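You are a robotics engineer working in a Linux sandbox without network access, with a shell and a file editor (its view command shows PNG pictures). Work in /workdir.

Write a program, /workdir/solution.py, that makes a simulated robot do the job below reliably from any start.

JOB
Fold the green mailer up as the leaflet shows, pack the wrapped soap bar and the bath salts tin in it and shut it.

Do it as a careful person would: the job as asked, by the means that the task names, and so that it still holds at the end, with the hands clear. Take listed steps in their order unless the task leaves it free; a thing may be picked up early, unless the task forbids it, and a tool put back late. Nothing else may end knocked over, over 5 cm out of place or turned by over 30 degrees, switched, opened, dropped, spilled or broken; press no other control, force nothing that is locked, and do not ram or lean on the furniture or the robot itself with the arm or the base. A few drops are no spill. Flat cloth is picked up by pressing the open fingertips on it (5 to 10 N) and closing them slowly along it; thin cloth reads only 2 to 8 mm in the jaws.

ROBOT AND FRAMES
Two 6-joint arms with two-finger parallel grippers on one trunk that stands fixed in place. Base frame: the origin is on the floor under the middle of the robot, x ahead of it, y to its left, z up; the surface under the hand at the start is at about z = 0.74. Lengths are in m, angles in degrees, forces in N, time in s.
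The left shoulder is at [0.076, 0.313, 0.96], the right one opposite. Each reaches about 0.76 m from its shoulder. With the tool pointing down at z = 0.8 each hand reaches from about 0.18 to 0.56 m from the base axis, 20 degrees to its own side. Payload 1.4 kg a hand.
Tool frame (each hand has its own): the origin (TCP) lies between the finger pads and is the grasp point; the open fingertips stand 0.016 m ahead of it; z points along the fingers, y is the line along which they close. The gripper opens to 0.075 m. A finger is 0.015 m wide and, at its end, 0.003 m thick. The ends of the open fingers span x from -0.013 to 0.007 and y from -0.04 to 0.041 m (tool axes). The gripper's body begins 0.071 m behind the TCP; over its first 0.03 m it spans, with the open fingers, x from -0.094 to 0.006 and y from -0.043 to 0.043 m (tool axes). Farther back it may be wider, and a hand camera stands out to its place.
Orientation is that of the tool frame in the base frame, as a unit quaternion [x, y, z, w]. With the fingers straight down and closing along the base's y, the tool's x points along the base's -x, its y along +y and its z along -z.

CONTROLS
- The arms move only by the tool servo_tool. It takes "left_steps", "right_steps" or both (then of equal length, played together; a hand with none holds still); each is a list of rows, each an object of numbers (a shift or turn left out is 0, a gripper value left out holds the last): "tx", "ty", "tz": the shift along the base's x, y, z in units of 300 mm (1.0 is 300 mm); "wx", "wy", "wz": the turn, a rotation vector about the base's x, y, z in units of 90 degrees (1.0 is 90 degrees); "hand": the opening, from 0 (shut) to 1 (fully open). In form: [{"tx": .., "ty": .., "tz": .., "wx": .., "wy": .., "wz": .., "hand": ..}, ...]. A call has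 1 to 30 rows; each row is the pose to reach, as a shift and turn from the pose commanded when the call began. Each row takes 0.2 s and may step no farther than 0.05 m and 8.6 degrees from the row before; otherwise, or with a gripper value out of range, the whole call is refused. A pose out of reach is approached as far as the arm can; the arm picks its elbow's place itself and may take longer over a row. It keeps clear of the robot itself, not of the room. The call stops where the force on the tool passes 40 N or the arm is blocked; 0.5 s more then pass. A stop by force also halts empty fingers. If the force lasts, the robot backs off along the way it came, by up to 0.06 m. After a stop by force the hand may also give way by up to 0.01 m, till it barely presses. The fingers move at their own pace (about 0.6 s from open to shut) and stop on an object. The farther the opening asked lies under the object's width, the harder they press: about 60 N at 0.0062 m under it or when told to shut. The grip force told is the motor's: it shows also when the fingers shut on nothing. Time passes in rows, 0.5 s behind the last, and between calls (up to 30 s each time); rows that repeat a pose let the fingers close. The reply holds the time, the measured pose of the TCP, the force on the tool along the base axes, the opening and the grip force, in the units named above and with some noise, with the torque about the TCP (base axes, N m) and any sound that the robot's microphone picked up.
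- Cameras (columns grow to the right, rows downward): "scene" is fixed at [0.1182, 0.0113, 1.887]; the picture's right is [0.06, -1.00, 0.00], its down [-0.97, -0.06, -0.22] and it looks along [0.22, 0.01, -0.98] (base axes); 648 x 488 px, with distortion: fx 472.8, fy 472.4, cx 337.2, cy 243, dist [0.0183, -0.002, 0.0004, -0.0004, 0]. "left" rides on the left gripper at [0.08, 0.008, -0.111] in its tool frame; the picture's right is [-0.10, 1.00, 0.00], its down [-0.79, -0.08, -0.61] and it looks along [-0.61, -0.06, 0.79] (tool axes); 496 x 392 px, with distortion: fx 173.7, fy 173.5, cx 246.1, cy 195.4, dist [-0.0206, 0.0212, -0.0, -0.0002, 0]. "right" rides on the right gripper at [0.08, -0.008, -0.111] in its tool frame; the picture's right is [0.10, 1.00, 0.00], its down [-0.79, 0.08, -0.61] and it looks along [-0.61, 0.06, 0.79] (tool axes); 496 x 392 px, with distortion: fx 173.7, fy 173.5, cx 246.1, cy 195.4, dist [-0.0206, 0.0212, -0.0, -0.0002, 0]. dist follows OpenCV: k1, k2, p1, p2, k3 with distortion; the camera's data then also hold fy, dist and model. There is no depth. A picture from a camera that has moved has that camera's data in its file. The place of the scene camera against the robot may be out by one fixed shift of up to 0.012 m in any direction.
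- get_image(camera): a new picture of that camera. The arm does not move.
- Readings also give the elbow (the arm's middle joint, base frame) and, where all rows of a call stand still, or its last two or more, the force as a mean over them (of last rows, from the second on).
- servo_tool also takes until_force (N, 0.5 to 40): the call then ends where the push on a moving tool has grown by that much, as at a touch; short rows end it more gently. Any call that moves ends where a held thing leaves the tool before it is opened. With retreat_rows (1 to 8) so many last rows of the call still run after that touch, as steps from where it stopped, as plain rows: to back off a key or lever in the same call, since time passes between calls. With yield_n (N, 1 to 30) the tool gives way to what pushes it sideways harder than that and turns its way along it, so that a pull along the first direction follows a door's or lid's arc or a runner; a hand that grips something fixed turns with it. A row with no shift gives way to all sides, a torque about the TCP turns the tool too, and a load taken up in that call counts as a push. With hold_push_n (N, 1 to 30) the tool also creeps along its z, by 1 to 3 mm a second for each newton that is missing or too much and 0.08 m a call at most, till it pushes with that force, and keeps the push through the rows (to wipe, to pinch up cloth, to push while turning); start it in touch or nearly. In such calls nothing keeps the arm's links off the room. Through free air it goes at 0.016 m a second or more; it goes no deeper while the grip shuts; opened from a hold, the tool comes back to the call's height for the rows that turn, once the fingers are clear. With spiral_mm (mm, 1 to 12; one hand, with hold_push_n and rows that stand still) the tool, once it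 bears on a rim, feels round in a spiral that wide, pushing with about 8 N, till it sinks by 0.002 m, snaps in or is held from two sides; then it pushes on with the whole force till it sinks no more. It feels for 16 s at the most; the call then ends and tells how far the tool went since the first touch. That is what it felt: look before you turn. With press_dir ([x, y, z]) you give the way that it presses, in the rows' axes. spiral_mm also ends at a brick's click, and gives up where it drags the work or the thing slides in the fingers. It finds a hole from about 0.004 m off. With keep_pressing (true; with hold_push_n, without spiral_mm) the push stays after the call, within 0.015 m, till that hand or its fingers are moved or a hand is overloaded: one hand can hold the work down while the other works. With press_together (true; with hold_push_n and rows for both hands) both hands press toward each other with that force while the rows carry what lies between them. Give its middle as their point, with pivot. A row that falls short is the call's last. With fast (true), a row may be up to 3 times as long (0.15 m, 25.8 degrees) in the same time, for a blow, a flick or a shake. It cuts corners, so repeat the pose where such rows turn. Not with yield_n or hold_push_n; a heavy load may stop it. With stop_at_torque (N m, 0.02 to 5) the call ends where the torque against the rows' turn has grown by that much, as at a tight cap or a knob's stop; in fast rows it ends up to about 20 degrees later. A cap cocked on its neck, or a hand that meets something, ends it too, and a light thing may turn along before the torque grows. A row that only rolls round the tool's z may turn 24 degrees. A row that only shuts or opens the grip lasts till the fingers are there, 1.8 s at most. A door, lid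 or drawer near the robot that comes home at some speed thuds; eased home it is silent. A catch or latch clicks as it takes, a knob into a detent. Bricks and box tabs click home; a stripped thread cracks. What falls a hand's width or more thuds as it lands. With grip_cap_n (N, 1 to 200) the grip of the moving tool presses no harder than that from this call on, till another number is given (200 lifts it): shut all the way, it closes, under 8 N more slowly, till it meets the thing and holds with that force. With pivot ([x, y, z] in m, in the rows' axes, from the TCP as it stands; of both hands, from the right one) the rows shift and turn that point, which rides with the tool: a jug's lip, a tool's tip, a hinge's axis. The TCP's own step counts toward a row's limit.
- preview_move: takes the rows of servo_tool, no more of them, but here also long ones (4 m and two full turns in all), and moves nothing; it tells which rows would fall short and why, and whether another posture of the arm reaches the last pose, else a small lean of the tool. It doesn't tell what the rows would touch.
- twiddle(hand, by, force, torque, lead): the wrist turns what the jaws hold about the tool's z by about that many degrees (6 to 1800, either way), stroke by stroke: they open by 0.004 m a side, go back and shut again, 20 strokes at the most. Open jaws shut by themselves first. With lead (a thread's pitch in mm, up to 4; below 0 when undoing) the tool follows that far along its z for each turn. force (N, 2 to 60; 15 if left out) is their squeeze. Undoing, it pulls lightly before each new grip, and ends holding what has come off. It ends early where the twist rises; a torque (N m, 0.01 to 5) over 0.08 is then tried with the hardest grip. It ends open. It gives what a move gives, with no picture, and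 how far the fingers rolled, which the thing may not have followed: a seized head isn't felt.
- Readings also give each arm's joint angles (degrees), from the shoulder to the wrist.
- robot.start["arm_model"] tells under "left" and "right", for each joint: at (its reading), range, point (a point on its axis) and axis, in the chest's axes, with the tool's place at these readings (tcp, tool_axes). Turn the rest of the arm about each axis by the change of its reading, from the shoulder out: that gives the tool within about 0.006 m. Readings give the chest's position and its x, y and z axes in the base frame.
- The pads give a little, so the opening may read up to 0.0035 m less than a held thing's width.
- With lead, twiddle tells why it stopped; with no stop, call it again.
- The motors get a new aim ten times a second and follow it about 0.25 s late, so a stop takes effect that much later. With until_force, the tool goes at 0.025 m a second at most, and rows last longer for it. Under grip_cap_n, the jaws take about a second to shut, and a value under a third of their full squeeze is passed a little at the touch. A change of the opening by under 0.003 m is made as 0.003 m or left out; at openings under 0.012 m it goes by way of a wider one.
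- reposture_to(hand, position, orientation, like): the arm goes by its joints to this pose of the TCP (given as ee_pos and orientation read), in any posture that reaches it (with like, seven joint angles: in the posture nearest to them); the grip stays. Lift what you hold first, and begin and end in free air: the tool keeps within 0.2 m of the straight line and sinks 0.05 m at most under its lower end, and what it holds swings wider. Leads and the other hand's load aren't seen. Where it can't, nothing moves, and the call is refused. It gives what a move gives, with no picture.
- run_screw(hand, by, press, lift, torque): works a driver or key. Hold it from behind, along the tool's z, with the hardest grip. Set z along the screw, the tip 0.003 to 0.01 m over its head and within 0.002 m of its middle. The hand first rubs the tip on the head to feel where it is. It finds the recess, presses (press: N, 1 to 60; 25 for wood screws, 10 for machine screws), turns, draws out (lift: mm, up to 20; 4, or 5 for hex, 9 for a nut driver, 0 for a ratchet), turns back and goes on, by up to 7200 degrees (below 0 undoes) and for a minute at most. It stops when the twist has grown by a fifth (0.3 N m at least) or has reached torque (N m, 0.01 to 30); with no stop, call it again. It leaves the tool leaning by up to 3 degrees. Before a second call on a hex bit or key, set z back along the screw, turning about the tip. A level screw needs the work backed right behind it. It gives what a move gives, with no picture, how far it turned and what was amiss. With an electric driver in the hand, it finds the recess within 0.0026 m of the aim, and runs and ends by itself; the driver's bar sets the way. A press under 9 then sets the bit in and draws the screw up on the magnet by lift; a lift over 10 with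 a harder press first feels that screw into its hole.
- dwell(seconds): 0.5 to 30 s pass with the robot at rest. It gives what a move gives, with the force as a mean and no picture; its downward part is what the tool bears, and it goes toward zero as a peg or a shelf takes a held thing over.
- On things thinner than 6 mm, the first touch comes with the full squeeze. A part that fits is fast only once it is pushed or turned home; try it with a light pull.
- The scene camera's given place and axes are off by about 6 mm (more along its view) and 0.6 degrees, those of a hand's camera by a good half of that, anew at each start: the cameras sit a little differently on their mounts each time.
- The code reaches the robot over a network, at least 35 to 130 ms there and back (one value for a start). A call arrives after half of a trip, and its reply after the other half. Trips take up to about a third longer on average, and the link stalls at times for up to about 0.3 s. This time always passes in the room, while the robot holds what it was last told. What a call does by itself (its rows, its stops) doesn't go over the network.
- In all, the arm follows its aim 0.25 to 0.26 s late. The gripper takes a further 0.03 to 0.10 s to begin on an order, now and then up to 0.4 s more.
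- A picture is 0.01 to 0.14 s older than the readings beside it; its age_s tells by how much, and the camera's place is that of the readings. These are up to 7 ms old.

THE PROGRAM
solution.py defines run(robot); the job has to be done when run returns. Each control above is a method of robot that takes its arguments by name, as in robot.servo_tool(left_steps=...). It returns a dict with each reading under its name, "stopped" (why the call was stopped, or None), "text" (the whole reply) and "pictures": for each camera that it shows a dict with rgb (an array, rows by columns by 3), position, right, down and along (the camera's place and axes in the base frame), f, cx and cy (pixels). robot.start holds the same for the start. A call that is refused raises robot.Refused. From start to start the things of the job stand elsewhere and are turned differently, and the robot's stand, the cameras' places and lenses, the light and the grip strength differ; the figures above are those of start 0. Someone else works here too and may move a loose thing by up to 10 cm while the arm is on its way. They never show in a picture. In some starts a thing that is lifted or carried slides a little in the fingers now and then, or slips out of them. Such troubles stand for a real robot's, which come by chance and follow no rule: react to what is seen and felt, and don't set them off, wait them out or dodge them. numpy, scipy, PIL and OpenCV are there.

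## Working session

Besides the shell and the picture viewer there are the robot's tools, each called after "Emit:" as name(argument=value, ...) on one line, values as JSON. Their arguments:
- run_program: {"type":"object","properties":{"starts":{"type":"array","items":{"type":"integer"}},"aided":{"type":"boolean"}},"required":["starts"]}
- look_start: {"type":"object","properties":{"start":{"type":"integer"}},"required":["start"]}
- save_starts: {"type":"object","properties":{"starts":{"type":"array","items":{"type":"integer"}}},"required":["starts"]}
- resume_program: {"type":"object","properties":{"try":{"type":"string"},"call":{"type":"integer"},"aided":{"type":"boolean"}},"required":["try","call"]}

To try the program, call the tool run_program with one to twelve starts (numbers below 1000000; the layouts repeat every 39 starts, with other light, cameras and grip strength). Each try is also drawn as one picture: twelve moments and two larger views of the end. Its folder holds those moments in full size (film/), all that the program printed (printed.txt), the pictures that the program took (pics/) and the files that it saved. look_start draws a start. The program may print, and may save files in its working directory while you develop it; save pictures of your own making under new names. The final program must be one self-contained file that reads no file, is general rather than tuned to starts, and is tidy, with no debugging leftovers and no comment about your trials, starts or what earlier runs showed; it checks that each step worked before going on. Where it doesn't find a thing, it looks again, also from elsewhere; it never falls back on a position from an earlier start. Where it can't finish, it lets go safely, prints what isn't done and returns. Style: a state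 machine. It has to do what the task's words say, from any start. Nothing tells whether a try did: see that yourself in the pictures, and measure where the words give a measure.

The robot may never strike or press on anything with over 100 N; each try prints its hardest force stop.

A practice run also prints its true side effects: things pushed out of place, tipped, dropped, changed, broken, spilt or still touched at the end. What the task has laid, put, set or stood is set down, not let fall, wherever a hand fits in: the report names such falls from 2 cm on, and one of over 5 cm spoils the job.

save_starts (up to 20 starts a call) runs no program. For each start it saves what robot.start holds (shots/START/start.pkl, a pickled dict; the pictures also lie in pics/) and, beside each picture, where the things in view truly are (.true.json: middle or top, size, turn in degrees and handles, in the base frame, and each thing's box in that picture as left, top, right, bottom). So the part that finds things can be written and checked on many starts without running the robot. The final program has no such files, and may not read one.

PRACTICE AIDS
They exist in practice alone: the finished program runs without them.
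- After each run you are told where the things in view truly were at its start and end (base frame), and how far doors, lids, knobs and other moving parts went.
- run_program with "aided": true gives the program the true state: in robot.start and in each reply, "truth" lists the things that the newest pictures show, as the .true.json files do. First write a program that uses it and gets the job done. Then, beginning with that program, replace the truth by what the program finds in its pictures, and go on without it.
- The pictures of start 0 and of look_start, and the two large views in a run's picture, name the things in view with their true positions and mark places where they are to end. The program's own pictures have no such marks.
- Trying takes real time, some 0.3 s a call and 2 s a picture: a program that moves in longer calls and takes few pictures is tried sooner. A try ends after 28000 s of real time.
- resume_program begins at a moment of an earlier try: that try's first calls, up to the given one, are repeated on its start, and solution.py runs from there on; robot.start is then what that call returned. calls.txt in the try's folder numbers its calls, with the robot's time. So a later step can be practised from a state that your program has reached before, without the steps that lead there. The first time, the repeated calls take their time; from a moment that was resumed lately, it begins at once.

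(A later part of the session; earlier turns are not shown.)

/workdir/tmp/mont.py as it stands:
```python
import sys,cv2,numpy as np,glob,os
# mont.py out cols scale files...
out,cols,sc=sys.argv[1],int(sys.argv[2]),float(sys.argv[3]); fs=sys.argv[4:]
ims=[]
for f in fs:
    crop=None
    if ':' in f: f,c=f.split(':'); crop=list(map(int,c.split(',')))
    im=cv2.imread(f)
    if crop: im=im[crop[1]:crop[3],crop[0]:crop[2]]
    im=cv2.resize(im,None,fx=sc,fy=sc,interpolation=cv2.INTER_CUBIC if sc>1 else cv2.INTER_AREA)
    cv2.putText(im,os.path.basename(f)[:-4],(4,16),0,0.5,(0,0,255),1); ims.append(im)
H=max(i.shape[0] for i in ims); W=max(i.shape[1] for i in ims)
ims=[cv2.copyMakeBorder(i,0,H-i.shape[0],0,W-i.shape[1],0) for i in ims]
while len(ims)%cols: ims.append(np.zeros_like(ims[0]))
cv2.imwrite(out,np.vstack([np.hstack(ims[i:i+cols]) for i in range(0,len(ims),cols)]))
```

```bash
cd /workdir; cat src/d_rig.py src/e_model.py
```

```text
# ---------------------------------------------------------------- moving

class Key:
    """A pose of the fingertips on a path, with the opening (m) and the push (N) to have there."""

    def __init__(self, t, R, grip=None, push=(0, 0, 0), wait=0, speed=None):
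        self.pose = Pose(t, R)
        self.grip, self.push, self.wait, self.speed = grip, np.array(push, float), wait, speed


class Rig:
    """Both arms, moved by the true place of their fingertips, and the cameras."""

    def __init__(self, robot):
        self.robot = robot
        self.reply = robot.start
        self.arms = {name: Arm(name, robot.start) for name in SIDES}
        self.keys = {name: self.here(name) for name in SIDES}
        self.scene_pose = View(robot.start['pictures']['scene'], 'scene').told
        self.clicks = 0

    def tip(self, name):
        return self.arms[name].tip_pose()

    def here(self, name):
        pose = self.tip(name)
        return Key(pose.t, pose.R)

    def width(self, name):
        return self.reply[name + '_width']

    def look(self, name):
        view = View(self.robot.get_image(camera=name)['pictures'][name], name)
        if name == 'scene':
            view.pose = self.scene_pose
        else:
            arm = self.arms[name]
            view.q, view.lag = arm.solve(view.told @ arm.told_mount.inverse(), arm.q)[0], arm.lag.copy()
            view.pose = arm.camera_pose(view.q, view.lag)
        return view

    def rows(self, paths, speed):
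        """The paths cut into rows of 0.2 s: for each hand a list of (pose, grip, push)."""
        rows = {name: [] for name in paths}
        last = {name: self.keys[name] for name in paths}
        for i in range(max(len(path) for path in paths.values())):
            keys = {name: path[min(i, len(path) - 1)] for name, path in paths.items()}
            steps = {name: keys[name].pose.minus(last[name].pose) for name in paths}
            pace = 0.2 * min(key.speed or speed for key in keys.values())
            count = max(max(np.linalg.norm(s[:3]) / pace, np.linalg.norm(s[3:]) / min(0.12, 8 * pace))
                        for s in steps.values())
            count, wait = max(1, int(np.ceil(count))), max(key.wait for key in keys.values())
            for name, key in keys.items():
                for k in [*range(1, count + 1), *[count] * wait]:
                    share = k / count
                    rows[name].append((last[name].pose.nudged(steps[name] * share), key.grip,
                                       last[name].push + (key.push - last[name].push) * share))
            last = keys
        return rows

    def room(self, name, keys, q=None):
        """The least room (degrees) that the joints have to their ends at these keys."""
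        arm, least = self.arms[name], 90.0
        q = arm.q if q is None else q
        for key in keys:
            q, room = arm.angles_for(key.pose, q)
            least = min(least, room)
        return least

    def orders(self, name, rows):
        """TCP orders for these rows, with the joints' friction and the push allowed for."""
        arm = self.arms[name]
        q, lag, orders = arm.q, arm.lag.copy(), []
        for pose, grip, push in rows:
            new, room = arm.angles_for(pose, q)
            if room < 1.5:
                raise Trouble(f'the {name} hand cannot reach {np.round(pose.t, 3)}')
            moving = np.abs(new - q) > 3e-4
            lag = np.where(moving, np.sign(new - q), lag)
            q = np.where(moving, new, q)
            orders.append((arm.chain(arm.order_for(new, lag) + arm.give(new, push))[0], grip))
        arm.lag = lag
        return orders

    def move(self, speed=0.15, settle=1, squeeze=None, **paths):
        """Takes the hands through their keys together; squeeze (N) caps their grip from now on."""
        paths = {name: path if isinstance(path, list) else [path] for name, path in paths.items()}
        rows = self.rows(paths, speed)
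        orders = {name: self.orders(name, r + r[-1:] * settle) for name, r in rows.items()}
        for name, path in paths.items():
            self.keys[name] = path[-1]
        self.send(orders, {'grip_cap_n': squeeze} if squeeze else {})

    def trim(self, name, ways=np.eye(3), tolerance=0.0015, most=0.012):
        """Orders the hand beyond its last key, along these directions, till the fingertips have got there."""
        key, extra = self.keys[name], np.zeros(3)
        for _ in range(3):
            miss = (ways @ (key.pose.t - self.tip(name).t)) @ ways
            if np.linalg.norm(miss) < tolerance:
                break
            extra += 0.8 * miss
            extra *= min(1, most / np.linalg.norm(extra))
            self.move(**{name: Key(key.pose.t + extra, key.pose.R, push=key.push)})

    def send(self, orders, options):
        split = {name: [] for name in orders}
        last = {name: self.arms[name].ordered for name in orders}
        for row in zip(*orders.values()):
            steps = [pose.minus(last[name]) for name, (pose, _) in zip(orders, row)]
            count = int(max(max(np.linalg.norm(s[:3]) / 0.048, np.linalg.norm(s[3:]) / 0.145) for s in steps)) + 1
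            for name, step, (pose, grip) in zip(orders, steps, row):
                split[name] += [(last[name].nudged(step * k / count), grip) for k in range(1, count + 1)]
                last[name] = pose
        total = len(next(iter(split.values())))
        for first in range(0, total, 30):
            call = dict(options)
            for name, rows in split.items():
                arm, steps = self.arms[name], []
                for pose, grip in rows[first:first + 30]:
                    step = pose.minus(arm.ordered) / np.repeat([0.3, np.pi / 2], 3)
                    steps.append(dict(zip(('tx', 'ty', 'tz', 'wx', 'wy', 'wz'), map(float, step))))
                    if grip is not None:
                        steps[-1]['hand'] = float(np.clip(grip / OPENING, 0, 1))
                call[name + '_steps'] = steps
                arm.ordered = pose
            self.take(self.robot.servo_tool(**call))
            short = 'out of reach' in self.reply['text']
            if self.reply['stopped'] or short:
                for name in split:
                    self.arms[name].ordered = self.arms[name].reading(self.reply)
                    self.keys[name] = self.here(name)
                raise Trouble(f"a move was stopped: {self.reply['stopped'] or 'out of reach'}")

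    def take(self, reply):
        self.reply = reply
        self.clicks += reply['text'].lower().count('click')
        for arm in self.arms.values():
            arm.q = arm.solve(arm.reading(reply), np.radians(reply[arm.name + '_joint angles'])[JOINTS])[0]


# ---------------------------------------------------------------- the mailer's shape

def _panels():
    """The flat blank in mm, x to the right and y toward the lid.

    For each panel: the panel it hangs on, a point of its crease, the crease's axis, its outline.
    """
    ear = [(88.4, 58.5), (137, 58.5), (139.5, 61), (139.5, 101), (115, 114.5), (88.4, 116.5)]
    notch = [(-10.5, -117.6), (-7.4, -110.2), (0, -107.1), (7.4, -110.2), (10.5, -117.6)]
    corner = [(77.7, 227.3), (77.7, 263), (76, 271.5), (71.2, 279), (64, 283.8), (55.5, 285.5)]
    panels = {
        'base': (None, None, None, [(-90.8, -56), (90.8, -56), (90.8, 56), (-90.8, 56)]),
        'front': ('base', (0, -56), (-1, 0), [(-88.4, -56), (-88.4, -117.6), *notch, (88.4, -117.6), (88.4, -56)]),
        'back': ('base', (0, 56), (1, 0), [(-88.4, 56), (88.4, 56), (88.4, 118), (-88.4, 118)]),
        'lid': ('back', (0, 118), (1, 0), [(-82.6, 118), (82.6, 118), (82.6, 227.3), (-82.6, 227.3)]),
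        'tuck': ('lid', (0, 227.3), (1, 0), corner + [(-x, y) for x, y in corner[::-1]])}
    for side, s in (('R', 1), ('L', -1)):
        for name, parent, x, outline in (
                ('outer', 'base', 90.8, [(90.8, -56), (152.8, -56), (152.8, 56), (90.8, 56)]),
                ('top', 'outer' + side, 152.8, [(152.8, -53.6), (157.6, -53.6), (157.6, 53.6), (152.8, 53.6)]),
                ('inner', 'top' + side, 157.6, [(157.6, -53.6), (217, -50.5), (217, 50.5), (157.6, 53.6)]),
                ('earF', 'front', 88.4, [(x, -y) for x, y in ear[::-1]]),
                ('earB', 'back', 88.4, ear),
                ('wing', 'lid', 82.6, [(82.6, 122), (95, 124), (110, 134), (124, 150), (135.5, 167), (135.5, 204),
                                       (82.6, 223.5)])):
            panels[name + side] = (parent, (s * x, 0), (0, -s), [(s * a, b) for a, b in outline[::s]])
    return panels


PANELS = _panels()
NAMES = list(PANELS)
OUTLINE = {name: np.array([mm(x, y, 0) for x, y in panel[3]]) for name, panel in PANELS.items()}


def _along(outline, step):
    """Points along an outline, and its direction at each."""
    points, ways = [], []
    for a, b in zip(outline, np.roll(outline, -1, 0)):
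        count = max(1, int(np.linalg.norm(b - a) / step))
        points += [a + (b - a) * (k + 0.5) / count for k in range(count)]
        ways += [unit(b - a)] * count
    return np.array(points), np.array(ways)


_RIMS = [_along(OUTLINE[name], 0.005) for name in NAMES]
RIM, RIM_WAY = (np.vstack(part) for part in zip(*_RIMS))
RIM_PANEL = np.concatenate([np.full(len(points), i) for i, (points, _) in enumerate(_RIMS)])
FINE_OUTLINE = {name: np.array([a + (b - a) * k / 4 for a, b in zip(Q, np.roll(Q, -1, 0)) for k in range(4)])
                for name, Q in OUTLINE.items()}


class Mailer:
    """The mailer's pose and the angle of each crease, in degrees from flat."""

    def __init__(self, pose, angles=None):
        self.pose = pose
        self.angles = {name: 0.0 for name in NAMES[1:]} | (angles or {})
        self.panels = {'base': pose}
        for name, (parent, point, axis, _) in list(PANELS.items())[1:]:
            R, point = turn((*axis, 0), self.angles[name]), mm(*point, 0)
            self.panels[name] = self.panels[parent] @ Pose(point - R @ point, R)

    @staticmethod
    def lying(x, y, yaw, angles=None):
        return Mailer(Pose((x, y, TABLE + CARD / 2), rz(yaw)), angles)

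    @property
    def yaw(self):
        return heading(self.pose.R[:, 0])

    def folded(self, **angles):
        return Mailer(self.pose, self.angles | angles)

    def at(self, x, y, z=0.0, panel='base'):
        """The place of a point given in mm in a panel's flat coordinates."""
        return self.panels[panel](mm(x, y, z))

    def way(self, x, y, z=0.0, panel='base'):
        return self.panels[panel].R @ vec(x, y, z)

    def rim(self, chosen=slice(None)):
        R = np.array([self.panels[name].R for name in NAMES])[RIM_PANEL[chosen]]
        t = np.array([self.panels[name].t for name in NAMES])[RIM_PANEL[chosen]]
        return np.einsum('nij,nj->ni', R, RIM[chosen]) + t, np.einsum('nij,nj->ni', R, RIM_WAY[chosen])

    def silhouette(self, view, names=NAMES):
        mask = np.zeros((view.h, view.w), np.uint8)
        for name in names:
            points = (view.pose.inverse() @ self.panels[name])(FINE_OUTLINE[name])
            points = points[points[:, 2] > 0.01]
            if len(points) > 2:
                cv2.fillPoly(mask, [np.round(view.lens(points) * 16).astype(np.int32)], 1, shift=4)
        return mask
```

```bash
cd /workdir; cat src/f_see.py src/g_job.py src/h_fold.py
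```

```text
# ---------------------------------------------------------------- seeing the mailer

GREEN, NOT_GREEN = 0.10, 0.07          # greenness of the board at least, and of the room at most


def outline_matches(view, mailer, reach):
    """Finds the green outline within reach pixels of where the model has it.

    Gives the rim points that were found, their places in the picture and the outward normals there.
    """
    points, ways = mailer.rim()
    uv = view.project(points)
    along = view.project(points + ways * 1e-3) - uv
    normals = along[:, ::-1] * vec(1, -1) / (np.linalg.norm(along, axis=1)[:, None] + 1e-9)
    mask = mailer.silhouette(view).astype(np.float32)
    outer, inner = sample(mask, np.stack([uv + 3 * normals, uv - 3 * normals]))
    normals[outer > inner] *= -1
    seen = np.flatnonzero((np.abs(outer - inner) > 0.9) & view.inside(uv, 4))
    if not len(seen):
        return seen, uv[seen], normals[seen]
    uv, normals = uv[seen], normals[seen]
    s, k = np.arange(-reach - 3, reach + 3.01, 0.5), 6
    line = uv[:, None] + normals[:, None] * s[None, :, None]
    green, colour = sample(view.green, line), sample(view.colour, line)
    edge = (green[:, :-2 * k] > GREEN) & (green[:, 2 * k:] < NOT_GREEN) & \
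        (colour[:, 2 * k:, 1] > 0.8 * colour[:, :-2 * k, 1])
    score = edge * (green[:, k - 2:-k - 2] - green[:, k + 2:-k + 2]) * np.exp(-0.5 * (s[k:-k] / reach) ** 2)
    best, rows = score.argmax(1), np.arange(len(seen))
    found = score[rows, best] > 0.02
    window = colour[rows[:, None], best[:, None] + np.arange(2 * k + 1)]
    step = window[:, 0] - window[:, -1]
    share = np.einsum('nkc,nc->nk', window - window[:, -1:], step) / ((step * step).sum(1)[:, None] + 1e-6)
    offset = s[best] + (np.clip(share, -0.2, 1.2).sum(1) - 0.5) * 0.5
    return seen[found], (uv + normals * offset[:, None])[found], normals[found]


def search_blank(views):
    """The flat blank's place on the table, from its green shape, and how well that fits (1 is perfect)."""
    cell, x0, y0, size = 0.005, -0.15, -0.7, 280
    X, Y = np.meshgrid(x0 + cell * np.arange(size), y0 + cell * np.arange(size), indexing='ij')
    grid = np.stack([X, Y, np.full_like(X, TABLE)], -1)
    votes, counts = np.zeros((2, size, size), np.float32)
    for view in views:
        uv = view.project(grid)
        green, light = sample(view.green, uv), sample(view.soft[..., 1], uv)
        known = view.inside(uv) & ((green > GREEN) | (light > 0.6 * np.median(view.soft[..., 1])))
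        votes += known * np.where(green > GREEN, 1.0, -0.6)
        counts += known
    evidence = (votes / np.maximum(counts, 1)).astype(np.float32)
    best, half = (-1.0,), 68
    for yaw in range(-180, 180, 4):
        shape = np.zeros((2 * half + 1,) * 2, np.float32)
        for outline in OUTLINE.values():
            cells = (outline @ rz(yaw).T)[:, 1::-1] / cell + half
            cv2.fillPoly(shape, [np.round(cells * 16).astype(np.int32)], 1, shift=4)
        pattern = 2 * shape - cv2.dilate(shape, np.ones((9, 9)))
        score = cv2.matchTemplate(evidence, pattern, cv2.TM_CCORR) / shape.sum()
        i, j = np.unravel_index(score.argmax(), score.shape)
        best = max(best, (float(score[i, j]), x0 + (i + half) * cell, y0 + (j + half) * cell, yaw))
    return Mailer.lying(*best[1:]), best[0]


def locate_camera(view, mailer, reaches=(24, 16, 10, 5, 3, 3)):
    """Fits the view's pose to the mailer.  Gives the weight matrix of that fit, or None for a poor one."""
    prior, x = view.pose, np.zeros(6)
    for reach in reaches:
        chosen, uv, normals = outline_matches(view, mailer, reach)
        points = mailer.rim(chosen)[0]

        def misfit(x):
            return np.r_[((view.project(points, prior.nudged(x)) - uv) * normals).sum(1), x / np.repeat([0.02, 0.1], 3)]

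        fit = least_squares(misfit, x, loss='cauchy', f_scale=reach / 5, x_scale=0.01, max_nfev=15)
        x = fit.x
        view.pose = prior.nudged(x)
    if (np.abs(fit.fun[:-6]) < 0.8).sum() < 90:
        view.pose = prior
        return None
    return fit.jac.T @ fit.jac


FINGER_MARK = mm(6.3, 0, 15.2)          # midway between the two places where the fingers look 3 mm thick


def fingertips(views, mount):
    """Where the middle between the open fingertips lies in the camera's axes, or None if they are not made out."""
    step = 0.25
    Y, Z = np.meshgrid(np.arange(-60, 60, step), np.arange(36, -4, -step))
    uv = views[0].lens(mount.inverse()(np.stack([np.full_like(Y, 6.0), Y, Z], -1) / 1000))
    found = []
    for view in views:
        light, rays = sample(view.colour[..., 1], uv), []
        for side in (-1, 1):
            columns = np.abs(Y[0] - side * 39) < 17
            patch, y = light[:, columns], Y[0, columns]
            around = np.r_[patch[:120, :12].ravel(), patch[:120, -12:].ravel(), patch[:20].ravel()]
            ground, finger = np.median(around), np.percentile(patch[-50:], 15)
            dark = (ground - patch) / max(ground - finger, 1)
            dark = dark * cv2.dilate((dark > 0.5).astype(np.uint8), np.ones((21, 21)))
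            widths = dark.sum(1) * step
            thin = np.flatnonzero(widths[:-10] < 3.0)
            if len(thin) and around.std() < 0.25 * (ground - finger):
                row = thin.max()
                band = dark[row:row + 8].sum(0)
                z = np.interp(3.0, widths[row:row + 2], Z[row:row + 2, 0])
                ray = mm(6, band @ y / (band.sum() + 1e-9), z) - mount.t
                rays.append(ray / ray[2])
        if len(rays) == 2:
            found.append(mount.R.T @ (rays[0] + rays[1]) / 2 * 0.078 / (rays[1][1] - rays[0][1]))
    return np.median(found, axis=0) if len(found) > 1 else None


def calibrate(rig, blank, views):
    """Fits both arms' errors and the blank's place to hand pictures of the flat blank.  Gives the blank."""
    marks = {name: fingertips([v for v in views if v.name == name], rig.arms[name].told_mount) for name in SIDES}
    spread = np.r_[np.radians([1.2, 1.0, 1.0, 1.5, 1.5, 1.5]), [0.004] * 3, np.radians([0.5] * 3), np.radians([0.3] * 4)]
    floor = np.diag(np.r_[[0.0006] * 3, np.radians([0.15] * 3)] ** 2)
    shots = []
    for view in views:
        weight = locate_camera(view, blank)
        if weight is not None:
            whiten = np.linalg.inv(np.linalg.cholesky(np.linalg.inv(weight) * 1.5 + floor))
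            shots.append((view, blank.pose.inverse() @ view.pose, whiten))
    if min(sum(view.name == name for view, _, _ in shots) for name in SIDES) < 4:
        raise Trouble('too few good pictures of the blank')

    def unpack(x):
        return blank.pose.nudged(np.r_[x[:2] * 0.03, 0, 0, 0, x[2] * 0.1]), \
            {'left': x[3:19] * spread, 'right': x[19:] * spread}

    def misfit(x):
        pose, errors = unpack(x)
        out = [x]
        for view, relative, whiten in shots:
            camera = rig.arms[view.name].camera_pose(view.q, view.lag, errors[view.name])
            out.append(whiten @ camera.minus(pose @ relative))
        for name, mark in marks.items():
            if mark is not None:
                out.append((rig.arms[name].mount(errors[name])(mark) - FINGER_MARK) / 0.0004)
        return np.concatenate(out)

    fit = least_squares(misfit, np.zeros(35), loss='soft_l1', f_scale=2.0, max_nfev=25)
    pose, errors = unpack(fit.x)
    for name, arm in rig.arms.items():
        arm.errors = errors[name]
        arm.tip_in_camera = arm.mount(arm.errors).inverse() @ TIP
        rig.keys[name] = rig.here(name)
    for view in views:
        view.pose = rig.arms[view.name].camera_pose(view.q, view.lag)
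    note('calibrated', len(shots), 'rms', np.sqrt((fit.fun[35:] ** 2).mean()), marks, fit.x)
    return Mailer(pose)


# ---------------------------------------------------------------- the job

HAND = {-1: 'left', 1: 'right'}
CREASE = 0.8                  # a crease's stiffness, in N m per radian and metre
YIELD, SET = 15.0, 0.6        # a crease keeps about this share of what it is bent beyond this angle
CREASE_LENGTH = {name: np.ptp(OUTLINE[name] @ vec(*PANELS[name][2], 0)) for name in NAMES[1:]}


def steps(first, last, size):
    return np.linspace(first, last, max(1, int(np.ceil(abs(last - first) / size))) + 1)


def hand_axes(yaw, out=0.0, roll=0.0):
    """Fingers down with the camera on the side opposite the heading yaw; out tilts them toward that heading."""
    return rz(yaw) @ ry(-out) @ rx(roll) @ DOWN


class Job:
    def __init__(self, robot):
        self.rig = Rig(robot)
        self.box = None

    def park_key(self, name, grip=None):
        side = self.rig.arms[name].side
        return Key((0.27, side * 0.36, 0.95), hand_axes(-side * 25), grip)

    def park(self, *names, grip=None):
        self.rig.move(speed=0.2, settle=1, **{name: self.park_key(name, grip) for name in names or SIDES})

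    def survey(self):
        rig = self.rig
        self.park(grip=OPENING)
        views = [rig.look(name) for name in ('scene', *SIDES)]
        blank, score = search_blank(views)
        note('search', blank.pose.t, blank.yaw, score)
        shots = []
        for name in SIDES:
            side = rig.arms[name].side
            for x, y, z, yaw, out, roll in ((0.33, 0.10, 0.92, -20, 0, 0), (0.30, 0.02, 0.86, 10, 20, -15),
                                            (0.40, 0.02, 0.87, -50, 15, 15), (0.36, -0.03, 0.86, -90, 25, 0),
                                            (0.28, 0.04, 0.85, -100, -5, -15), (0.38, 0.12, 0.85, -110, 10, 25),
                                            (0.35, 0.14, 0.85, -45, -10, -10)):
                rig.move(speed=0.2, settle=2, **{name: Key((x, side * y, z), hand_axes(side * yaw, out, side * roll))})
                shots.append(rig.look(name))
            self.park(name)
        self.box = calibrate(rig, blank, shots)
        scene = rig.look('scene')
        if locate_camera(scene, self.box, (16, 10, 5, 3, 3)) is not None:
            rig.scene_pose = scene.pose
        note('blank', self.box.pose.t, self.box.yaw, 'scene', scene.pose.minus(scene.told))
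        return shots


    # ------------------------------------------------------------ hand poses about the mailer

    def axes(self, s, lean):
        """The axes of the hand on side s, for lean = (outward, toward the robot, twist).

        Upright and untwisted, the fingers close across the mailer's width and the camera is toward the robot;
        twisted by 90 degrees, the camera is on the hand's own side.
        """
        return self.box.pose.R @ rx(lean[1]) @ ry(s * lean[0]) @ rz(s * lean[2]) @ aim(-UP, (0, -1, 0))

    def key(self, s, x, y, z, lean, grip=0.0, **more):
        """A key at a place given in mm in the mailer's axes, with x counted toward the hand's own side."""
        return Key(self.box.at(s * x, y, z), self.axes(s, lean), grip, **more)

    def go(self, s, keys, **more):
        self.rig.move(**{HAND[s]: keys}, **more)

    def ready(self, s, grip=0.0):
        return self.key(s, 215, -30, 150, (25, 10, 45), grip)

    @staticmethod
    def backed(key, by):
        """The key drawn back along the fingers."""
        return Key(key.pose(vec(0, 0, -by)), key.pose.R, key.grip)

    def pin(self, s, x, y, lean, force=14):
        """Holds the base down with the shut fingers."""
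        self.go(s, [self.key(s, x + 60, y - 10, 140, lean), self.key(s, x + 8, y, 70, lean),
                    self.key(s, x, y, 14, lean), self.key(s, x, y, 3, lean, speed=0.04),
                    self.key(s, x, y, 1, lean, push=-force * UP, wait=1)])

    def unpin(self, s):
        pose = self.rig.keys[HAND[s]].pose
        self.go(s, [Key(pose.t, pose.R), Key(pose.t + 0.01 * UP, pose.R),
                    Key(pose.t + self.box.way(s * 0.01, 0, 0.08), pose.R),
                    Key(pose.t + self.box.way(s * 0.06, -0.01, 0.14), pose.R), self.ready(s)])

    # ------------------------------------------------------------ folding

    def tip_up(self, s, hinge, panel, edge, normal, lean, angle, force=6):
        """Lifts an edge off the table by friction: the fingers push against it and rise round the hinge."""
        box, R, normal = self.box, self.axes(s, lean), unit((*normal, 0))

        def key(a, gap, push=0, down=0, lift=0.0, speed=0.02):
            bent = box.folded(**{hinge: a})
            return Key(bent.at(*edge, 0, panel) + box.way(*normal) * gap / 1000 + lift * UP, R, 0.0,
                       -push * bent.way(*normal, panel) - down * UP, speed=speed)

        self.go(s, [key(0, 14, lift=0.07, speed=None), key(0, 14, lift=0.015, speed=None)])
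        self.go(s, [key(0, 14, speed=0.04), key(0, 14, 0, 3), key(0, 2, 2, 3), key(0, 2, force, 2),
                    *[key(a, 2, force) for a in range(5, angle + 1, 5)]])
        self.peek(s, 'tip_up')
        self.go(s, [key(angle, 2), key(angle, 20, speed=0.05), key(angle, 45, lift=0.01, speed=0.1)])

    def on_face(self, s, panel, point, leans, angle, rest, gap=0.0, speed=0.06):
        """The key at which the shut fingers hold a panel at this angle by its outer face."""
        bent = self.box.folded(**{panel: angle})
        lean = [np.interp(angle, list(leans), column) for column in np.transpose(list(leans.values()))]
        _, crease, axis, outline = PANELS[panel]
        lever = abs(np.cross((*axis, 0), mm(*point, 0) - mm(*crease, 0))[2])
        sprung = np.clip(angle - rest, 0, YIELD + (1 - SET) * (angle - YIELD)) if angle > 0 else 0
        force = CREASE * CREASE_LENGTH[panel] * np.radians(sprung) / lever
        return Key(bent.at(*point, -3.5 - gap, panel), self.axes(s, lean), 0.0, force * bent.way(0, 0, 1, panel),
                   speed=speed)

    def press_over(self, s, panel, point, leans, start, end):
        """With the fingers behind a panel: folds it from start to end, and lets it spring back gently."""
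        rest, sprung_to = self.box.angles[panel], SET * (end - YIELD) - 22
        self.go(s, [self.on_face(s, panel, point, leans, a, rest) for a in steps(start, end, 8)])
        self.rig.trim(HAND[s], self.box.folded(**{panel: end}).way(0, 0, 1, panel)[None])
        self.peek(s, f'pressed {panel} {end}')
        back = [self.on_face(s, panel, point, leans, a, sprung_to + 22, speed=0.09) for a in steps(end, sprung_to, 10)]
        self.go(s, [*back, self.backed(back[-1], 0.07)])

    def fold(self, s, panel, point, leans, end):
        """Reaches behind a panel that stands off the table and folds it to this angle."""
        rest = self.box.angles[panel]
        behind = self.on_face(s, panel, point, leans, rest - 6, rest, gap=8)
        self.go(s, [self.backed(behind, 0.07), behind], settle=0)
        self.press_over(s, panel, point, leans, rest - 6, end)
```

```bash
cd /workdir; cat exp/dev.py exp/ops.py exp/e20.py exp/e14.py; cat tmp/plan.py tmp/base.py; ./lg 220
```

```text
import pickle, builtins, base64, time, zlib
np.set_printoptions(precision=4, suppress=True, linewidth=220)
def note(*a):
    with open('log.txt','a') as f: builtins.print(*a,file=f)
TNAME={'front wall':'front','back wall':'back','lid':'lid','tuck flap':'tuck'}
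for _s,_n in (('right','R'),('left','L')):
    for _a,_b in (('outer wall','outer'),('wall top','top'),('inner wall','inner'),('front ear','earF'),('back ear','earB'),('lid wing','wing')): TNAME[f'{_s} {_a}']=_b+_n
class Spy:
    """dev: counts calls, keeps the truth"""
    def __init__(s,robot,start=None,n=0): s.r=robot; s.start=start or robot.start; s.n=n; s.truth={}; s.fresh={}; s.Refused=robot.Refused
    def __getattr__(s,k):
        if k.startswith('__') or k=='r': raise AttributeError(k)
        def f(**kw):
            out=getattr(s.r,k)(**kw); s.n+=1
            if k=='servo_tool':
                s.fresh={}
                for l in out['text'].split('\n'):
                    if not l.startswith(('clock','left_','right_','chest','left joints','right joints')): note('   TEXT',s.n,l)
            for t in out.get('truth',[]) if k=='get_image' else []:
                n=t['name'].replace('green mailer ',''); n=TNAME.get(n,n); s.truth[n]=t; s.fresh[n]=t
            return out
        return f
    def __getstate__(s): return {k:v for k,v in s.__dict__.items() if k not in('r','Refused')}
    def __setstate__(s,d): s.__dict__.update(d)
def tstr(T):
    m=T.get('green mailer'); s=f"M {m['centre']} yaw {m['yaw']} tilt {m['tilt']} " if m else ''
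    return s+' '.join(f"{k}={T[k]['now']:.0f}" for k in NAMES if k in T and abs(T[k]['now'])>=0.5)
def tell(job,tag='',cams=('scene',)):
    vs=[job.rig.look(c) for c in cams]; note(f'[{job.rig.robot.n}]',tag,tstr(job.rig.robot.fresh)); return vs
def rep(job,name,tag=''):
    rig=job.rig; e=rig.tip(name).minus(rig.keys[name].pose)
    loc=job.box.pose.inverse()(rig.tip(name).t)*1000 if job.box is not None else ''
    note(f'   [{rig.robot.n}]',tag,name,'tip',np.round(rig.tip(name).t,4),'box',np.round(loc,1),'err',np.round(e[:3]*1000,1),np.round(np.degrees(e[3:]),1),'F',rig.reply[name+'_ft_force'],'w',rig.width(name))
def true_box(job):
    T=job.rig.robot.truth; m=T['green mailer']
    return Mailer.lying(*m['centre'][:2],m['yaw'],{k:T[k]['now'] for k in NAMES[1:] if k in T})
def _enc(o):
    if type(o).__name__ in ('Pose','Arm','Rig','Key','Mailer','Job','Spy','Edge','Thing'):
        return {'__cls__':type(o).__name__,'d':{k:_enc(v) for k,v in (o.__getstate__() if isinstance(o,Spy) else o.__dict__).items() if k not in('start','views')}}
    if isinstance(o,dict): return {k:_enc(v) for k,v in o.items() if k not in('pictures',)}
    if isinstance(o,(list,tuple)): return type(o)(_enc(v) for v in o)
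    return o
def _dec(o):
    if isinstance(o,dict) and '__cls__' in o:
        c=globals()[o['__cls__']]; x=c.__new__(c); x.__dict__.update({k:_dec(v) for k,v in o['d'].items()}); return x
    if isinstance(o,dict): return {k:_dec(v) for k,v in o.items()}
    if isinstance(o,(list,tuple)): return type(o)(_dec(v) for v in o)
    return o
def save(job,tag=''):
    n=job.rig.robot.n; pickle.dump(_enc(job),open(f'state_{n}.pkl','wb')); note(f'SAVED call {n} t={job.rig.reply["clock"]}',tag)
def begin(robot):
    if STATE is None: return Job(Spy(robot))
    job=_dec(pickle.loads(zlib.decompress(base64.b64decode(STATE)))); job.rig.robot.r=robot; job.rig.robot.Refused=robot.Refused; return job
_look=Rig.look
def _look2(self,name):
    v=_look(self,name); n=self.robot.n
    pickle.dump(dict(name=name,rgb=v.rgb,t=v.pose.t,R=v.pose.R,f=v.f,c=v.c,k=v.k,truth=dict(self.robot.fresh),tips={h:(self.tip(h).t,self.tip(h).R,self.width(h)) for h in SIDES},q={h:self.arms[h].q for h in SIDES}),open(f'view_{n:04d}_{name}.pkl','wb'))
    return v
Rig.look=_look2
def run(robot):
    job=begin(robot)
    try: main(job)
    except Exception:
        import traceback; note(traceback.format_exc())
    save(job,'end')
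def true_pose(job):
    T=job.rig.robot.truth; m=T['green mailer']; F=job.rig.robot.fresh
    yaw=m['yaw']
    ax=[(F[k]['pivot'],mm(*p,0)) for k,p in (('outerL',(-90.8,0)),('outerR',(90.8,0))) if k in F]
    if len(ax)==2: yaw=(yaw+yaw+wrap(heading(np.subtract(ax[1][0],ax[0][0]))-yaw))/2
    return Mailer.lying(*m['centre'][:2],yaw).pose
def sync(job,tag='',cams=('scene',)):
    """dev: the box from the truth"""
    vs=tell(job,tag,cams); T=job.rig.robot.truth
    if not hasattr(job,'shift'): job.shift=job.box.pose@true_pose(job).inverse()
    job.box=Mailer(job.shift@true_pose(job),{k:T[k]['now'] for k in NAMES[1:] if k in T}); return vs
def _peek(job,s,tag):
    tell(job,tag,(HAND[s],)); rep(job,HAND[s])
Job.peek=_peek
def obs(job,tag=''):
    sync(job,tag,('left','right','scene'))
def main(job):
    rig=job.rig; sync(job); b=job.box
    s=1
    job.pin(-s,15,-36,(30,12,90)); rep(job,HAND[-s])
    job.go(s,job.ready(s))
    job.tip_up(s,'back','wingR',(s*104,215.6),(s*0.345,0.938),(-8,24,70),40,5)
    obs(job,'lid up'); save(job)
    K=lambda x,y,z,l,**k: job.key(s,x,y,z,l,**k)
    job.go(s,[K(190,190,70,(40,15,20)),K(160,188,12,(58,10,0)),K(155,188,5,(58,10,0),speed=0.04),K(120,188,5,(58,10,0),speed=0.04)]); job.peek(s,'under')
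    job.go(s,[K(118,180,45,(64,5,0),push=0.6*UP),K(118,150,88,(64,-5,0),push=b.way(0,-0.6,0.6)),K(116,122,105,(62,-12,0),push=b.way(0,-1,0.3))],speed=0.06); job.peek(s,'upright')
    job.go(s,[K(66,112,88,(60,-18,0),push=b.way(-1,-1,0)),K(64,92,52,(56,-20,0),push=b.way(-1,-1.5,0))],speed=0.05); job.peek(s,'at wall')
    job.box=b.folded(back=0,lid=0)
    job.press_over(s,'back',(s*64,107),{60:(56,-20,0),110:(48,-12,0)},62,168)
    obs(job,'back'); save(job)
def main(job):
    rig=job.rig; sgn=1
    for force,speed,out,w,rot in ((8,0.06,0,0,0),(8,0.015,0,0,0),(8,0.15,0,0,0),(16,0.06,0,0,0),(3,0.06,0,0,0),(8,0.06,0,0.05,0),(8,0.06,20,0,0),(8,0.06,-10,0,0),(8,0.06,0,0,1),(8,0.06,0,0,1)):
        sync(job); b=job.box; d0=vec(sgn*0.05,0,0); sgn=-sgn
        P={}
        for s,name in HAND.items():
            d=d0*(s if rot else 1)
            R=hand_axes(s*45,out); p=b.at(s*180,0,1); fr=0.5*force*unit(d)
            P[name]=[[Key(p+0.02*UP,R,w),Key(p,R,speed=0.06),Key(p,R,push=-force*UP)]]+[[Key(p+d*k/2,R,push=fr-force*UP,speed=speed)] for k in (1,2)]+[[Key(p+d,R,push=-force*UP),Key(p+d,R),Key(p+d+0.02*UP,R)]]
        note('force',force,'speed',speed,'out',out,'w',w,'rot',rot)
        for i in range(4):
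            rig.move(**{n:p[i] for n,p in P.items()})
            if i==3: break
            rig.look('scene'); T=rig.robot.truth
            note('   ',(rig.tip('left').t*1000).round(1),(rig.tip('right').t*1000).round(1),T['innerL']['centre'][0],T['innerR']['centre'][0],T['green mailer']['centre'],T['green mailer']['yaw'],rig.reply['left_ft_force'],rig.reply['right_ft_force'])
    note(rig.robot.servo_tool(left_steps=[dict(tx=-0.1*k) for k in range(1,9)])['text'])
exec(open('/workdir/tmp/base.py').read())
import itertools
from scipy.spatial import cKDTree
START=startof(8)
ARMS={n:Arm(n,START) for n in SIDES}
HAND={-1:'left',1:'right'}
_cl={}
def cloud(opening=0.0):
    k=round(opening*1000)
    if k in _cl: return _cl[k]
    P=[]; g=k/2
    for z in np.r_[0:24:3,24:72:4]:
        x0=np.interp(z,[0,20,40,52,62,72],[-7,-26,-47,-64,-94,-94]); th=np.interp(z,[0,20,40,55,72],[2.5,8,15,24,24])
        for s in (-1,1):
            for x in np.linspace(x0,6,max(3,int((6-x0)/5))): P+=[(x,s*(g+th),-z)]+([(x,s*g,-z)] if k>4 else [])
            for y in np.linspace(0,th,max(2,int(th/5))): P+=[(x0,s*(g+y),-z),(6,s*(g+y),-z)]
    for z in (72,80,88,97):
        w=max(44,g+24) if z<81 else 44
        for x in np.linspace(-94,6,18): P+=[(x,w,-z),(x,-w,-z)]
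        for y in np.linspace(-w,w,16): P+=[(-94,y,-z),(6,y,-z)]
    for x in np.linspace(-94,6,12):
        for y in np.linspace(-44,44,10): P+=[(x,y,-72)]
    for z in range(100,230,8):
        r=30 if z<160 else 40
        for a in range(0,360,20): P.append((-44+r*cos(a),r*sin(a),-z))
    for z in (105,112,120):
        for y in (-20,-10,0,10,20): P.append((-94,y,-z))
    for x in range(-14,70,6): P.append((x,0,-133))
    for d in itertools.product((-1,0,1),repeat=3):
        if any(d): P.append(tuple(vec(82,0,-131)+17*unit(d)))
    _cl[k]=np.array(P)/1000; return _cl[k]
def polydist(P,Q):
    """distance of 2d points to polygon (0 inside)"""
    A=Q[:,:2]; B=np.roll(A,-1,0); d=B-A; w=P[:,None,:]-A[None]
    t=np.clip((w*d).sum(-1)/(d*d).sum(-1),0,1); dist=np.linalg.norm(w-t[...,None]*d,axis=-1).min(1)
    c=((A[:,1]>P[:,None,1])!=(B[:,1]>P[:,None,1]))&(w[...,0]<d[:,0]*w[...,1]/(d[:,1]+1e-15))
    return np.where(c.sum(1)%2==1,0,dist)
_GR={}
for _n in NAMES:
    Q=OUTLINE[_n]; lo=Q[:,:2].min(0)-0.06; hi=Q[:,:2].max(0)+0.06
    X,Y=np.meshgrid(np.arange(lo[0],hi[0],0.001),np.arange(lo[1],hi[1],0.001),indexing='ij')
    _GR[_n]=(lo,polydist(np.c_[X.ravel(),Y.ravel()],Q).reshape(X.shape))
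def pdist(P,box,n):
    L=box.panels[n].inverse()(P); lo,G=_GR[n]; ij=np.clip(np.round((L[:,:2]-lo)*1000).astype(int),0,np.array(G.shape)-1)
    return np.hypot(G[ij[:,0],ij[:,1]],L[:,2])*1000-1
def clear(pose,opening,box,touch=(),others=(),tipzone=-1):
    """dict of clearances in mm; panels in touch are only checked against the hand beyond the tip zone"""
    C=cloud(opening); P=pose(C); far=C[:,2]<-tipzone; out={}
    for n in NAMES:
        if n=='base' or (abs(box.panels[n].R[2,2]-1)<1e-4 and box.panels[n](OUTLINE[n][0])[2]<TABLE+0.002): continue
        D=pdist(P,box,n); out[n]=D.min() if n not in touch or D.min()<1.5 else D[C[:,2]<-0.022].min()+3
    out["table"]=(P[C[:,2]<-0.02,2].min()-TABLE-0.002)*1000
    for tree in others: out['hand']=tree.query(P[::3],distance_upper_bound=0.1)[0].min()*1000-12
    return out
def tree(pose,opening=0): return cKDTree(pose(cloud(opening)))
def lean(box,s,side=0,front=0,twist=0):
    return box.pose.R@rx(front)@ry(s*side)@rz(s*twist)@aim((0,0,-1),(0,-1,0))
_seed={}
def room(name,pose):
    arm=ARMS[name]; a=heading(pose(mm(-44,0,-200))-vec(0.06,arm.side*0.3,0))
    if name not in _seed: _seed[name]=arm.angles_for(Pose((0.33,arm.side*0.1,0.85),hand_axes(-arm.side*40)),arm.q)[0]
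    q,r=arm.angles_for(pose,_seed[name])
    return min(r,(175-np.degrees(q[2]))*0.5),np.degrees(q)
def search(s,path,grid,others=(),top=8,need=None,test=None):
    """path: list of (point, opening, box, touch); the same orientation all along"""
    res=[]
    for o in itertools.product(*grid):
        worst=(99,'')
        if test and not test(lean(path[0][2],s,*o)): continue
        for p,g,b,touch in path:
            c=clear(Pose(p,lean(b,s,*o)),g,b,touch,others); n=min(c,key=c.get); worst=min(worst,(c[n],n))
            if worst[0]<1: break
        if worst[0]<1: continue
        r=min(room(HAND[s],Pose(p+vec(dx,0,0),lean(b,s,*o)))[0] for p,g,b,touch in (path[0],path[len(path)//2],path[-1]) for dx in (-0.012,0.012))
        if r>2: res.append((min(worst[0],r*1.5,20)+0.02*(min(worst[0],40)+min(r,30)),o,round(worst[0],1),worst[1],round(r,1)))
    res.sort(reverse=True)
    for r in res[:top]: print('  ',r[1:])
    if not res: print('   none')
    return res
def draw(items,fn='/workdir/tmp/m.png',sc=1.1):
    """items: list of (box,[(pose,opening)])"""
    rows=[]
    for box,hands in items:
        ims=[]
        for ax,org in (((0,1),(230,300)),((0,2),(230,330)),((1,2),(230,330))):
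            im=np.full((int(400*sc),int(460*sc),3),255,np.uint8)
            def uv(P):
                L=box.pose.inverse()(P)*1000; return np.round(np.c_[org[0]+L[:,ax[0]],org[1]-(100 if ax==(0,1) else 0)-L[:,ax[1]]]*sc).astype(np.int32)
            for n in NAMES: cv2.polylines(im,[uv(box.panels[n](OUTLINE[n]))],True,(0,130,0),1,cv2.LINE_AA)
            for (pose,g),c in zip(hands,((0,0,200),(200,0,0),(0,160,220),(200,0,200))):
                for p in uv(pose(cloud(g))): cv2.circle(im,tuple(map(int,p)),1,c,-1)
            ims.append(im)
        rows.append(np.hstack(ims))
    cv2.imwrite(fn,np.vstack(rows))
B0=Mailer.lying(0.36,0,-90)
def ori(frames,a):
    F=np.array(frames,float); return [np.interp(a,F[:,0],F[:,k]) for k in (1,2,3)]
def check(s,fn,frames,angs,others=(),verbose=True):
    """fn(a)->(point,opening,box,touch)"""
    out=[]; 
    for a in angs:
        p,g,b,touch=fn(a); pose=Pose(p,lean(b,s,*ori(frames,a)))
        c=clear(pose,g,b,touch,others); n=min(c,key=c.get); r=min(room(HAND[s],Pose(p+vec(dx,0,0),pose.R))[0] for dx in (-0.01,0.01))
        out.append((a,round(c[n]),n,round(r)))
    if verbose: print(frames,' '.join(f'{a}:{c}{n}/{r}' for a,c,n,r in out))
    return out
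def optimise(s,fn,frames,angs,others=(),iters=300,cap=14):
    rng=np.random.default_rng(0)
    def score(F):
        o=check(s,fn,F,angs,others,False); v=np.array([min(c,r*1.2,cap) for a,c,n,r in o]); A=np.array(F,float)
        return v.min()+0.5*v.mean()-0.01*np.abs(np.diff(A[:,1:],axis=0)).sum()
    best=score(frames); F=np.array(frames)
    for i in range(iters):
        G=F.copy(); k=rng.integers(len(F)); d=rng.integers(-2,3,3)*5*(1+(i%5==0)); 
        if i%3==0: G[:,1:]+=d
        else: G[k,1:]+=d
        sc=score(G.tolist())
        if sc>best: best,F=sc,G
    check(s,fn,[tuple(f) for f in F.tolist()],angs,others); return F
import pickle,glob,sys,json
exec(''.join(open(f).read() for f in sorted(glob.glob('/workdir/src/[a-y]_*.py'))))
np.set_printoptions(precision=3,suppress=True,linewidth=200)
note=print
def loadview(f):
    d=pickle.load(open(f,'rb'))
    v=View(dict(rgb=d['rgb'],position=d['t'],right=d['R'][:,0],down=d['R'][:,1],along=d['R'][:,2],f=d['f'][0],fy=d['f'][1],cx=d['c'][0],cy=d['c'][1],dist=d['k']),d['name']); v.d=d
    if 'q' in d and d['name']!='scene': v.q=d['q'][d['name']]
    return v
def startof(s): return pickle.load(open(f'/workdir/shots/{s}/start.pkl','rb'))
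== /workdir/runs/029_start8
[50]  M [0.369, 0.003, 0.741] yaw -92.0 tilt 0 
   [51]  left tip [0.3272 0.017  0.7432] box [-19.2 -39.2   2.2] err [-3.   4.4  1.2] [0.8 0.5 0.1] F [-2.4, 3.6, 23.7] w 0.0
[56] tip_up M [0.369, 0.002, 0.741] yaw -92.0 tilt 0 back=7 lid=47 wingR=8
   [56]  right tip [ 0.5285 -0.1183  0.829 ] box [104.4 169.5  88. ] err [-10.7   0.9 -14.6] [-0.3  2.6  0.2] F [8.2, 2.2, -0.6] w 0.0
[60] lid up M [0.369, 0.002, 0.741] yaw -92.0 tilt 0 lid=16 wingR=1
SAVED call 60 t=85.3 
[62] under M [0.369, 0.002, 0.741] yaw -92.0 tilt 0 lid=16 wingR=1
   [62]  right tip [ 0.5446 -0.1378  0.7404] box [122.  186.6  -0.6] err [-1.5 -1.9 -5.6] [-0.3  0.4 -0.1] F [7.9, -1.8, -2.7] w 0.0
[64] upright M [0.37, 0.002, 0.741] yaw -92.0 tilt 0 back=32 lid=38 wingR=24
   [64]  right tip [ 0.481  -0.1317  0.8418] box [119.5 122.8 100.8] err [ 0.6 -3.6 -4.2] [ 0.1  0.1 -0.1] F [9.0, -2.5, -3.0] w 0.0
[66] at wall M [0.37, 0.002, 0.741] yaw -92.0 tilt 0 back=56 lid=29 wingR=9
   [66]  right tip [ 0.4573 -0.0724  0.8003] box [61.6 95.7 59.3] err [3.8 2.2 7.3] [ 1.8 -0.6 -0.6] F [0.1, -0.1, 2.3] w 0.0
[71] pressed back 168 M [0.37, 0.002, 0.741] yaw -92.0 tilt 0 back=152 lid=-58 earBR=-33 wingR=9 earBL=-34 wingL=1
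   [71]  right tip [ 0.3771 -0.0642  0.7615] box [59.1 15.2 20.5] err [11.1  4.3 18.2] [ 3.7 -1.3 -0.7] F [2.9, -0.9, 10.3] w 0.0
   TEXT 72 the left forearm leant on something, up to 6 N
[75] back M [0.37, 0.002, 0.741] yaw -92.0 tilt 0 back=152 lid=-58 earBR=-34 wingR=9 earBL=-35 wingL=1
SAVED call 75 t=108.1 
SAVED call 75 t=108.1 end
```

View /workdir/tmp/leaf.png

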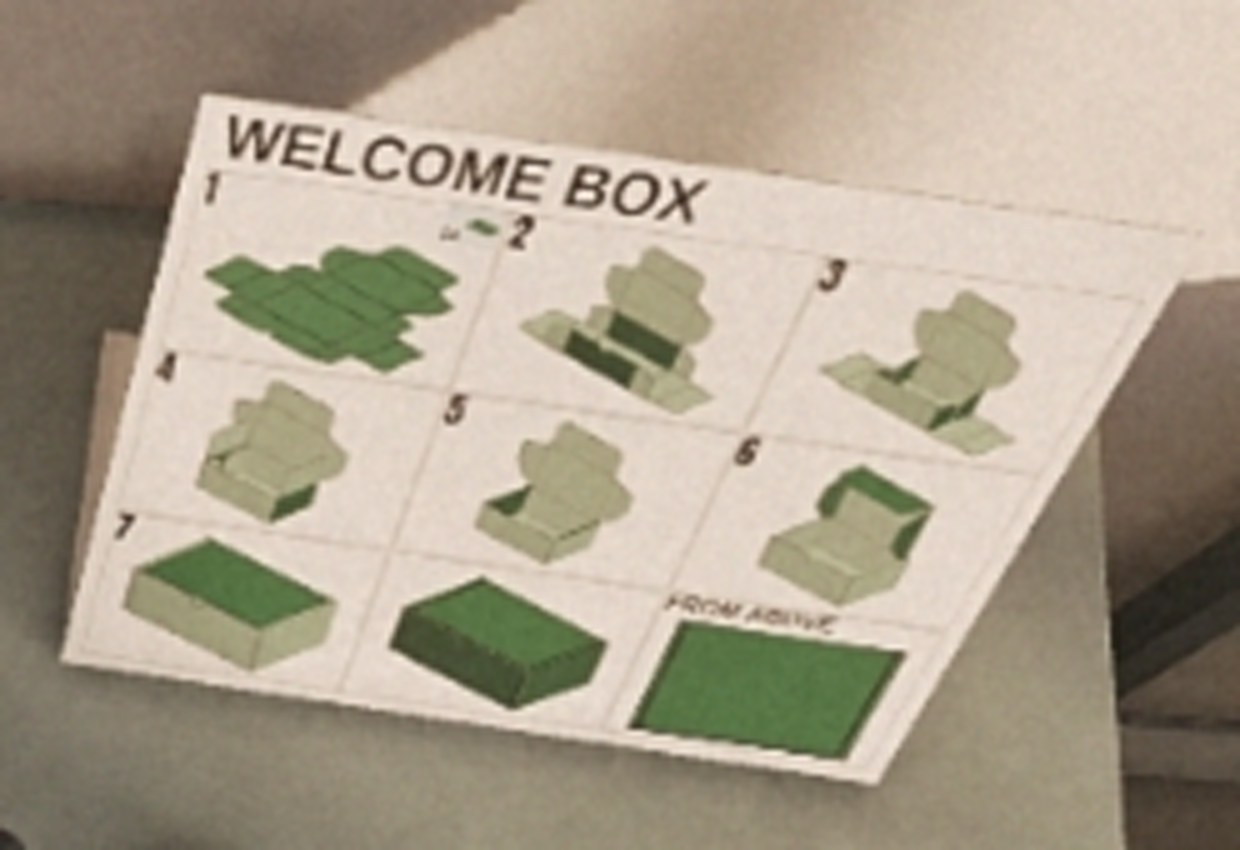

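View /workdir/start0/pics/000_scene.png

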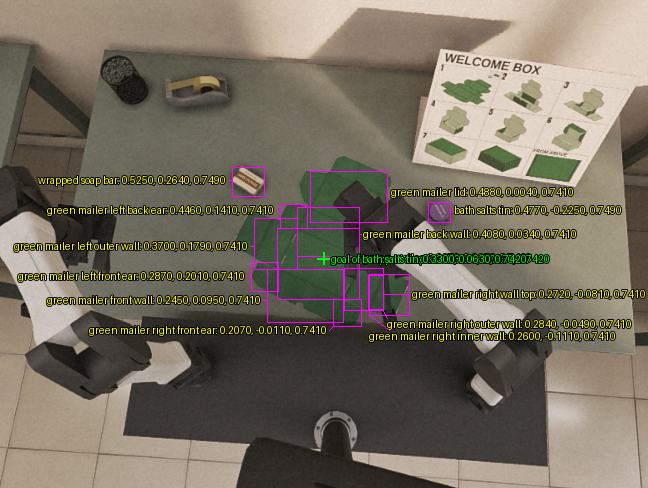

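```bash
cd /workdir; ls runs/029_start8 runs/029_start8/film; cat runs/029_start8/calls.txt | tail -30; python3 tmp/mont.py tmp/m.png 2 1.0 $(ls runs/029_start8/film/*.png | tail -4)
```

```text
runs/029_start8:
calls.txt
film
film.png
log.txt
pics
printed.txt
solution.py
state_60.pkl
state_75.pkl
view_0050_scene.pkl
view_0056_right.pkl
view_0058_left.pkl
view_0059_right.pkl
view_0060_scene.pkl
view_0062_right.pkl
view_0064_right.pkl
view_0066_right.pkl
view_0071_right.pkl
view_0073_left.pkl
view_0074_right.pkl
view_0075_scene.pkl

runs/029_start8/film:
00_64s.png
01_64s.png
02_64s.png
03_69s.png
04_74s.png
05_81s.png
06_86s.png
07_91s.png
08_97s.png
09_103s.png
10_108s.png
11_108s.png
46 60.9 s servo_tool
47 61.0 s get_image
48 63.6 s servo_tool
49 63.6 s get_image
50 63.7 s get_image
51 68.9 s servo_tool
52 70.9 s servo_tool
53 74.1 s servo_tool
54 80.7 s servo_tool
55 83.3 s servo_tool
56 83.3 s get_image
57 85.3 s servo_tool
58 85.4 s get_image
59 85.5 s get_image
60 85.5 s get_image
61 91.0 s servo_tool
62 91.0 s get_image
63 94.2 s servo_tool
64 94.4 s get_image
65 97.4 s servo_tool
66 97.5 s get_image
67 101.5 s servo_tool
68 102.5 s servo_tool
69 103.5 s servo_tool
70 104.4 s servo_tool
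71 104.5 s get_image
72 108.1 s servo_tool
73 108.1 s get_image
74 108.2 s get_image
75 108.3 s get_image
```

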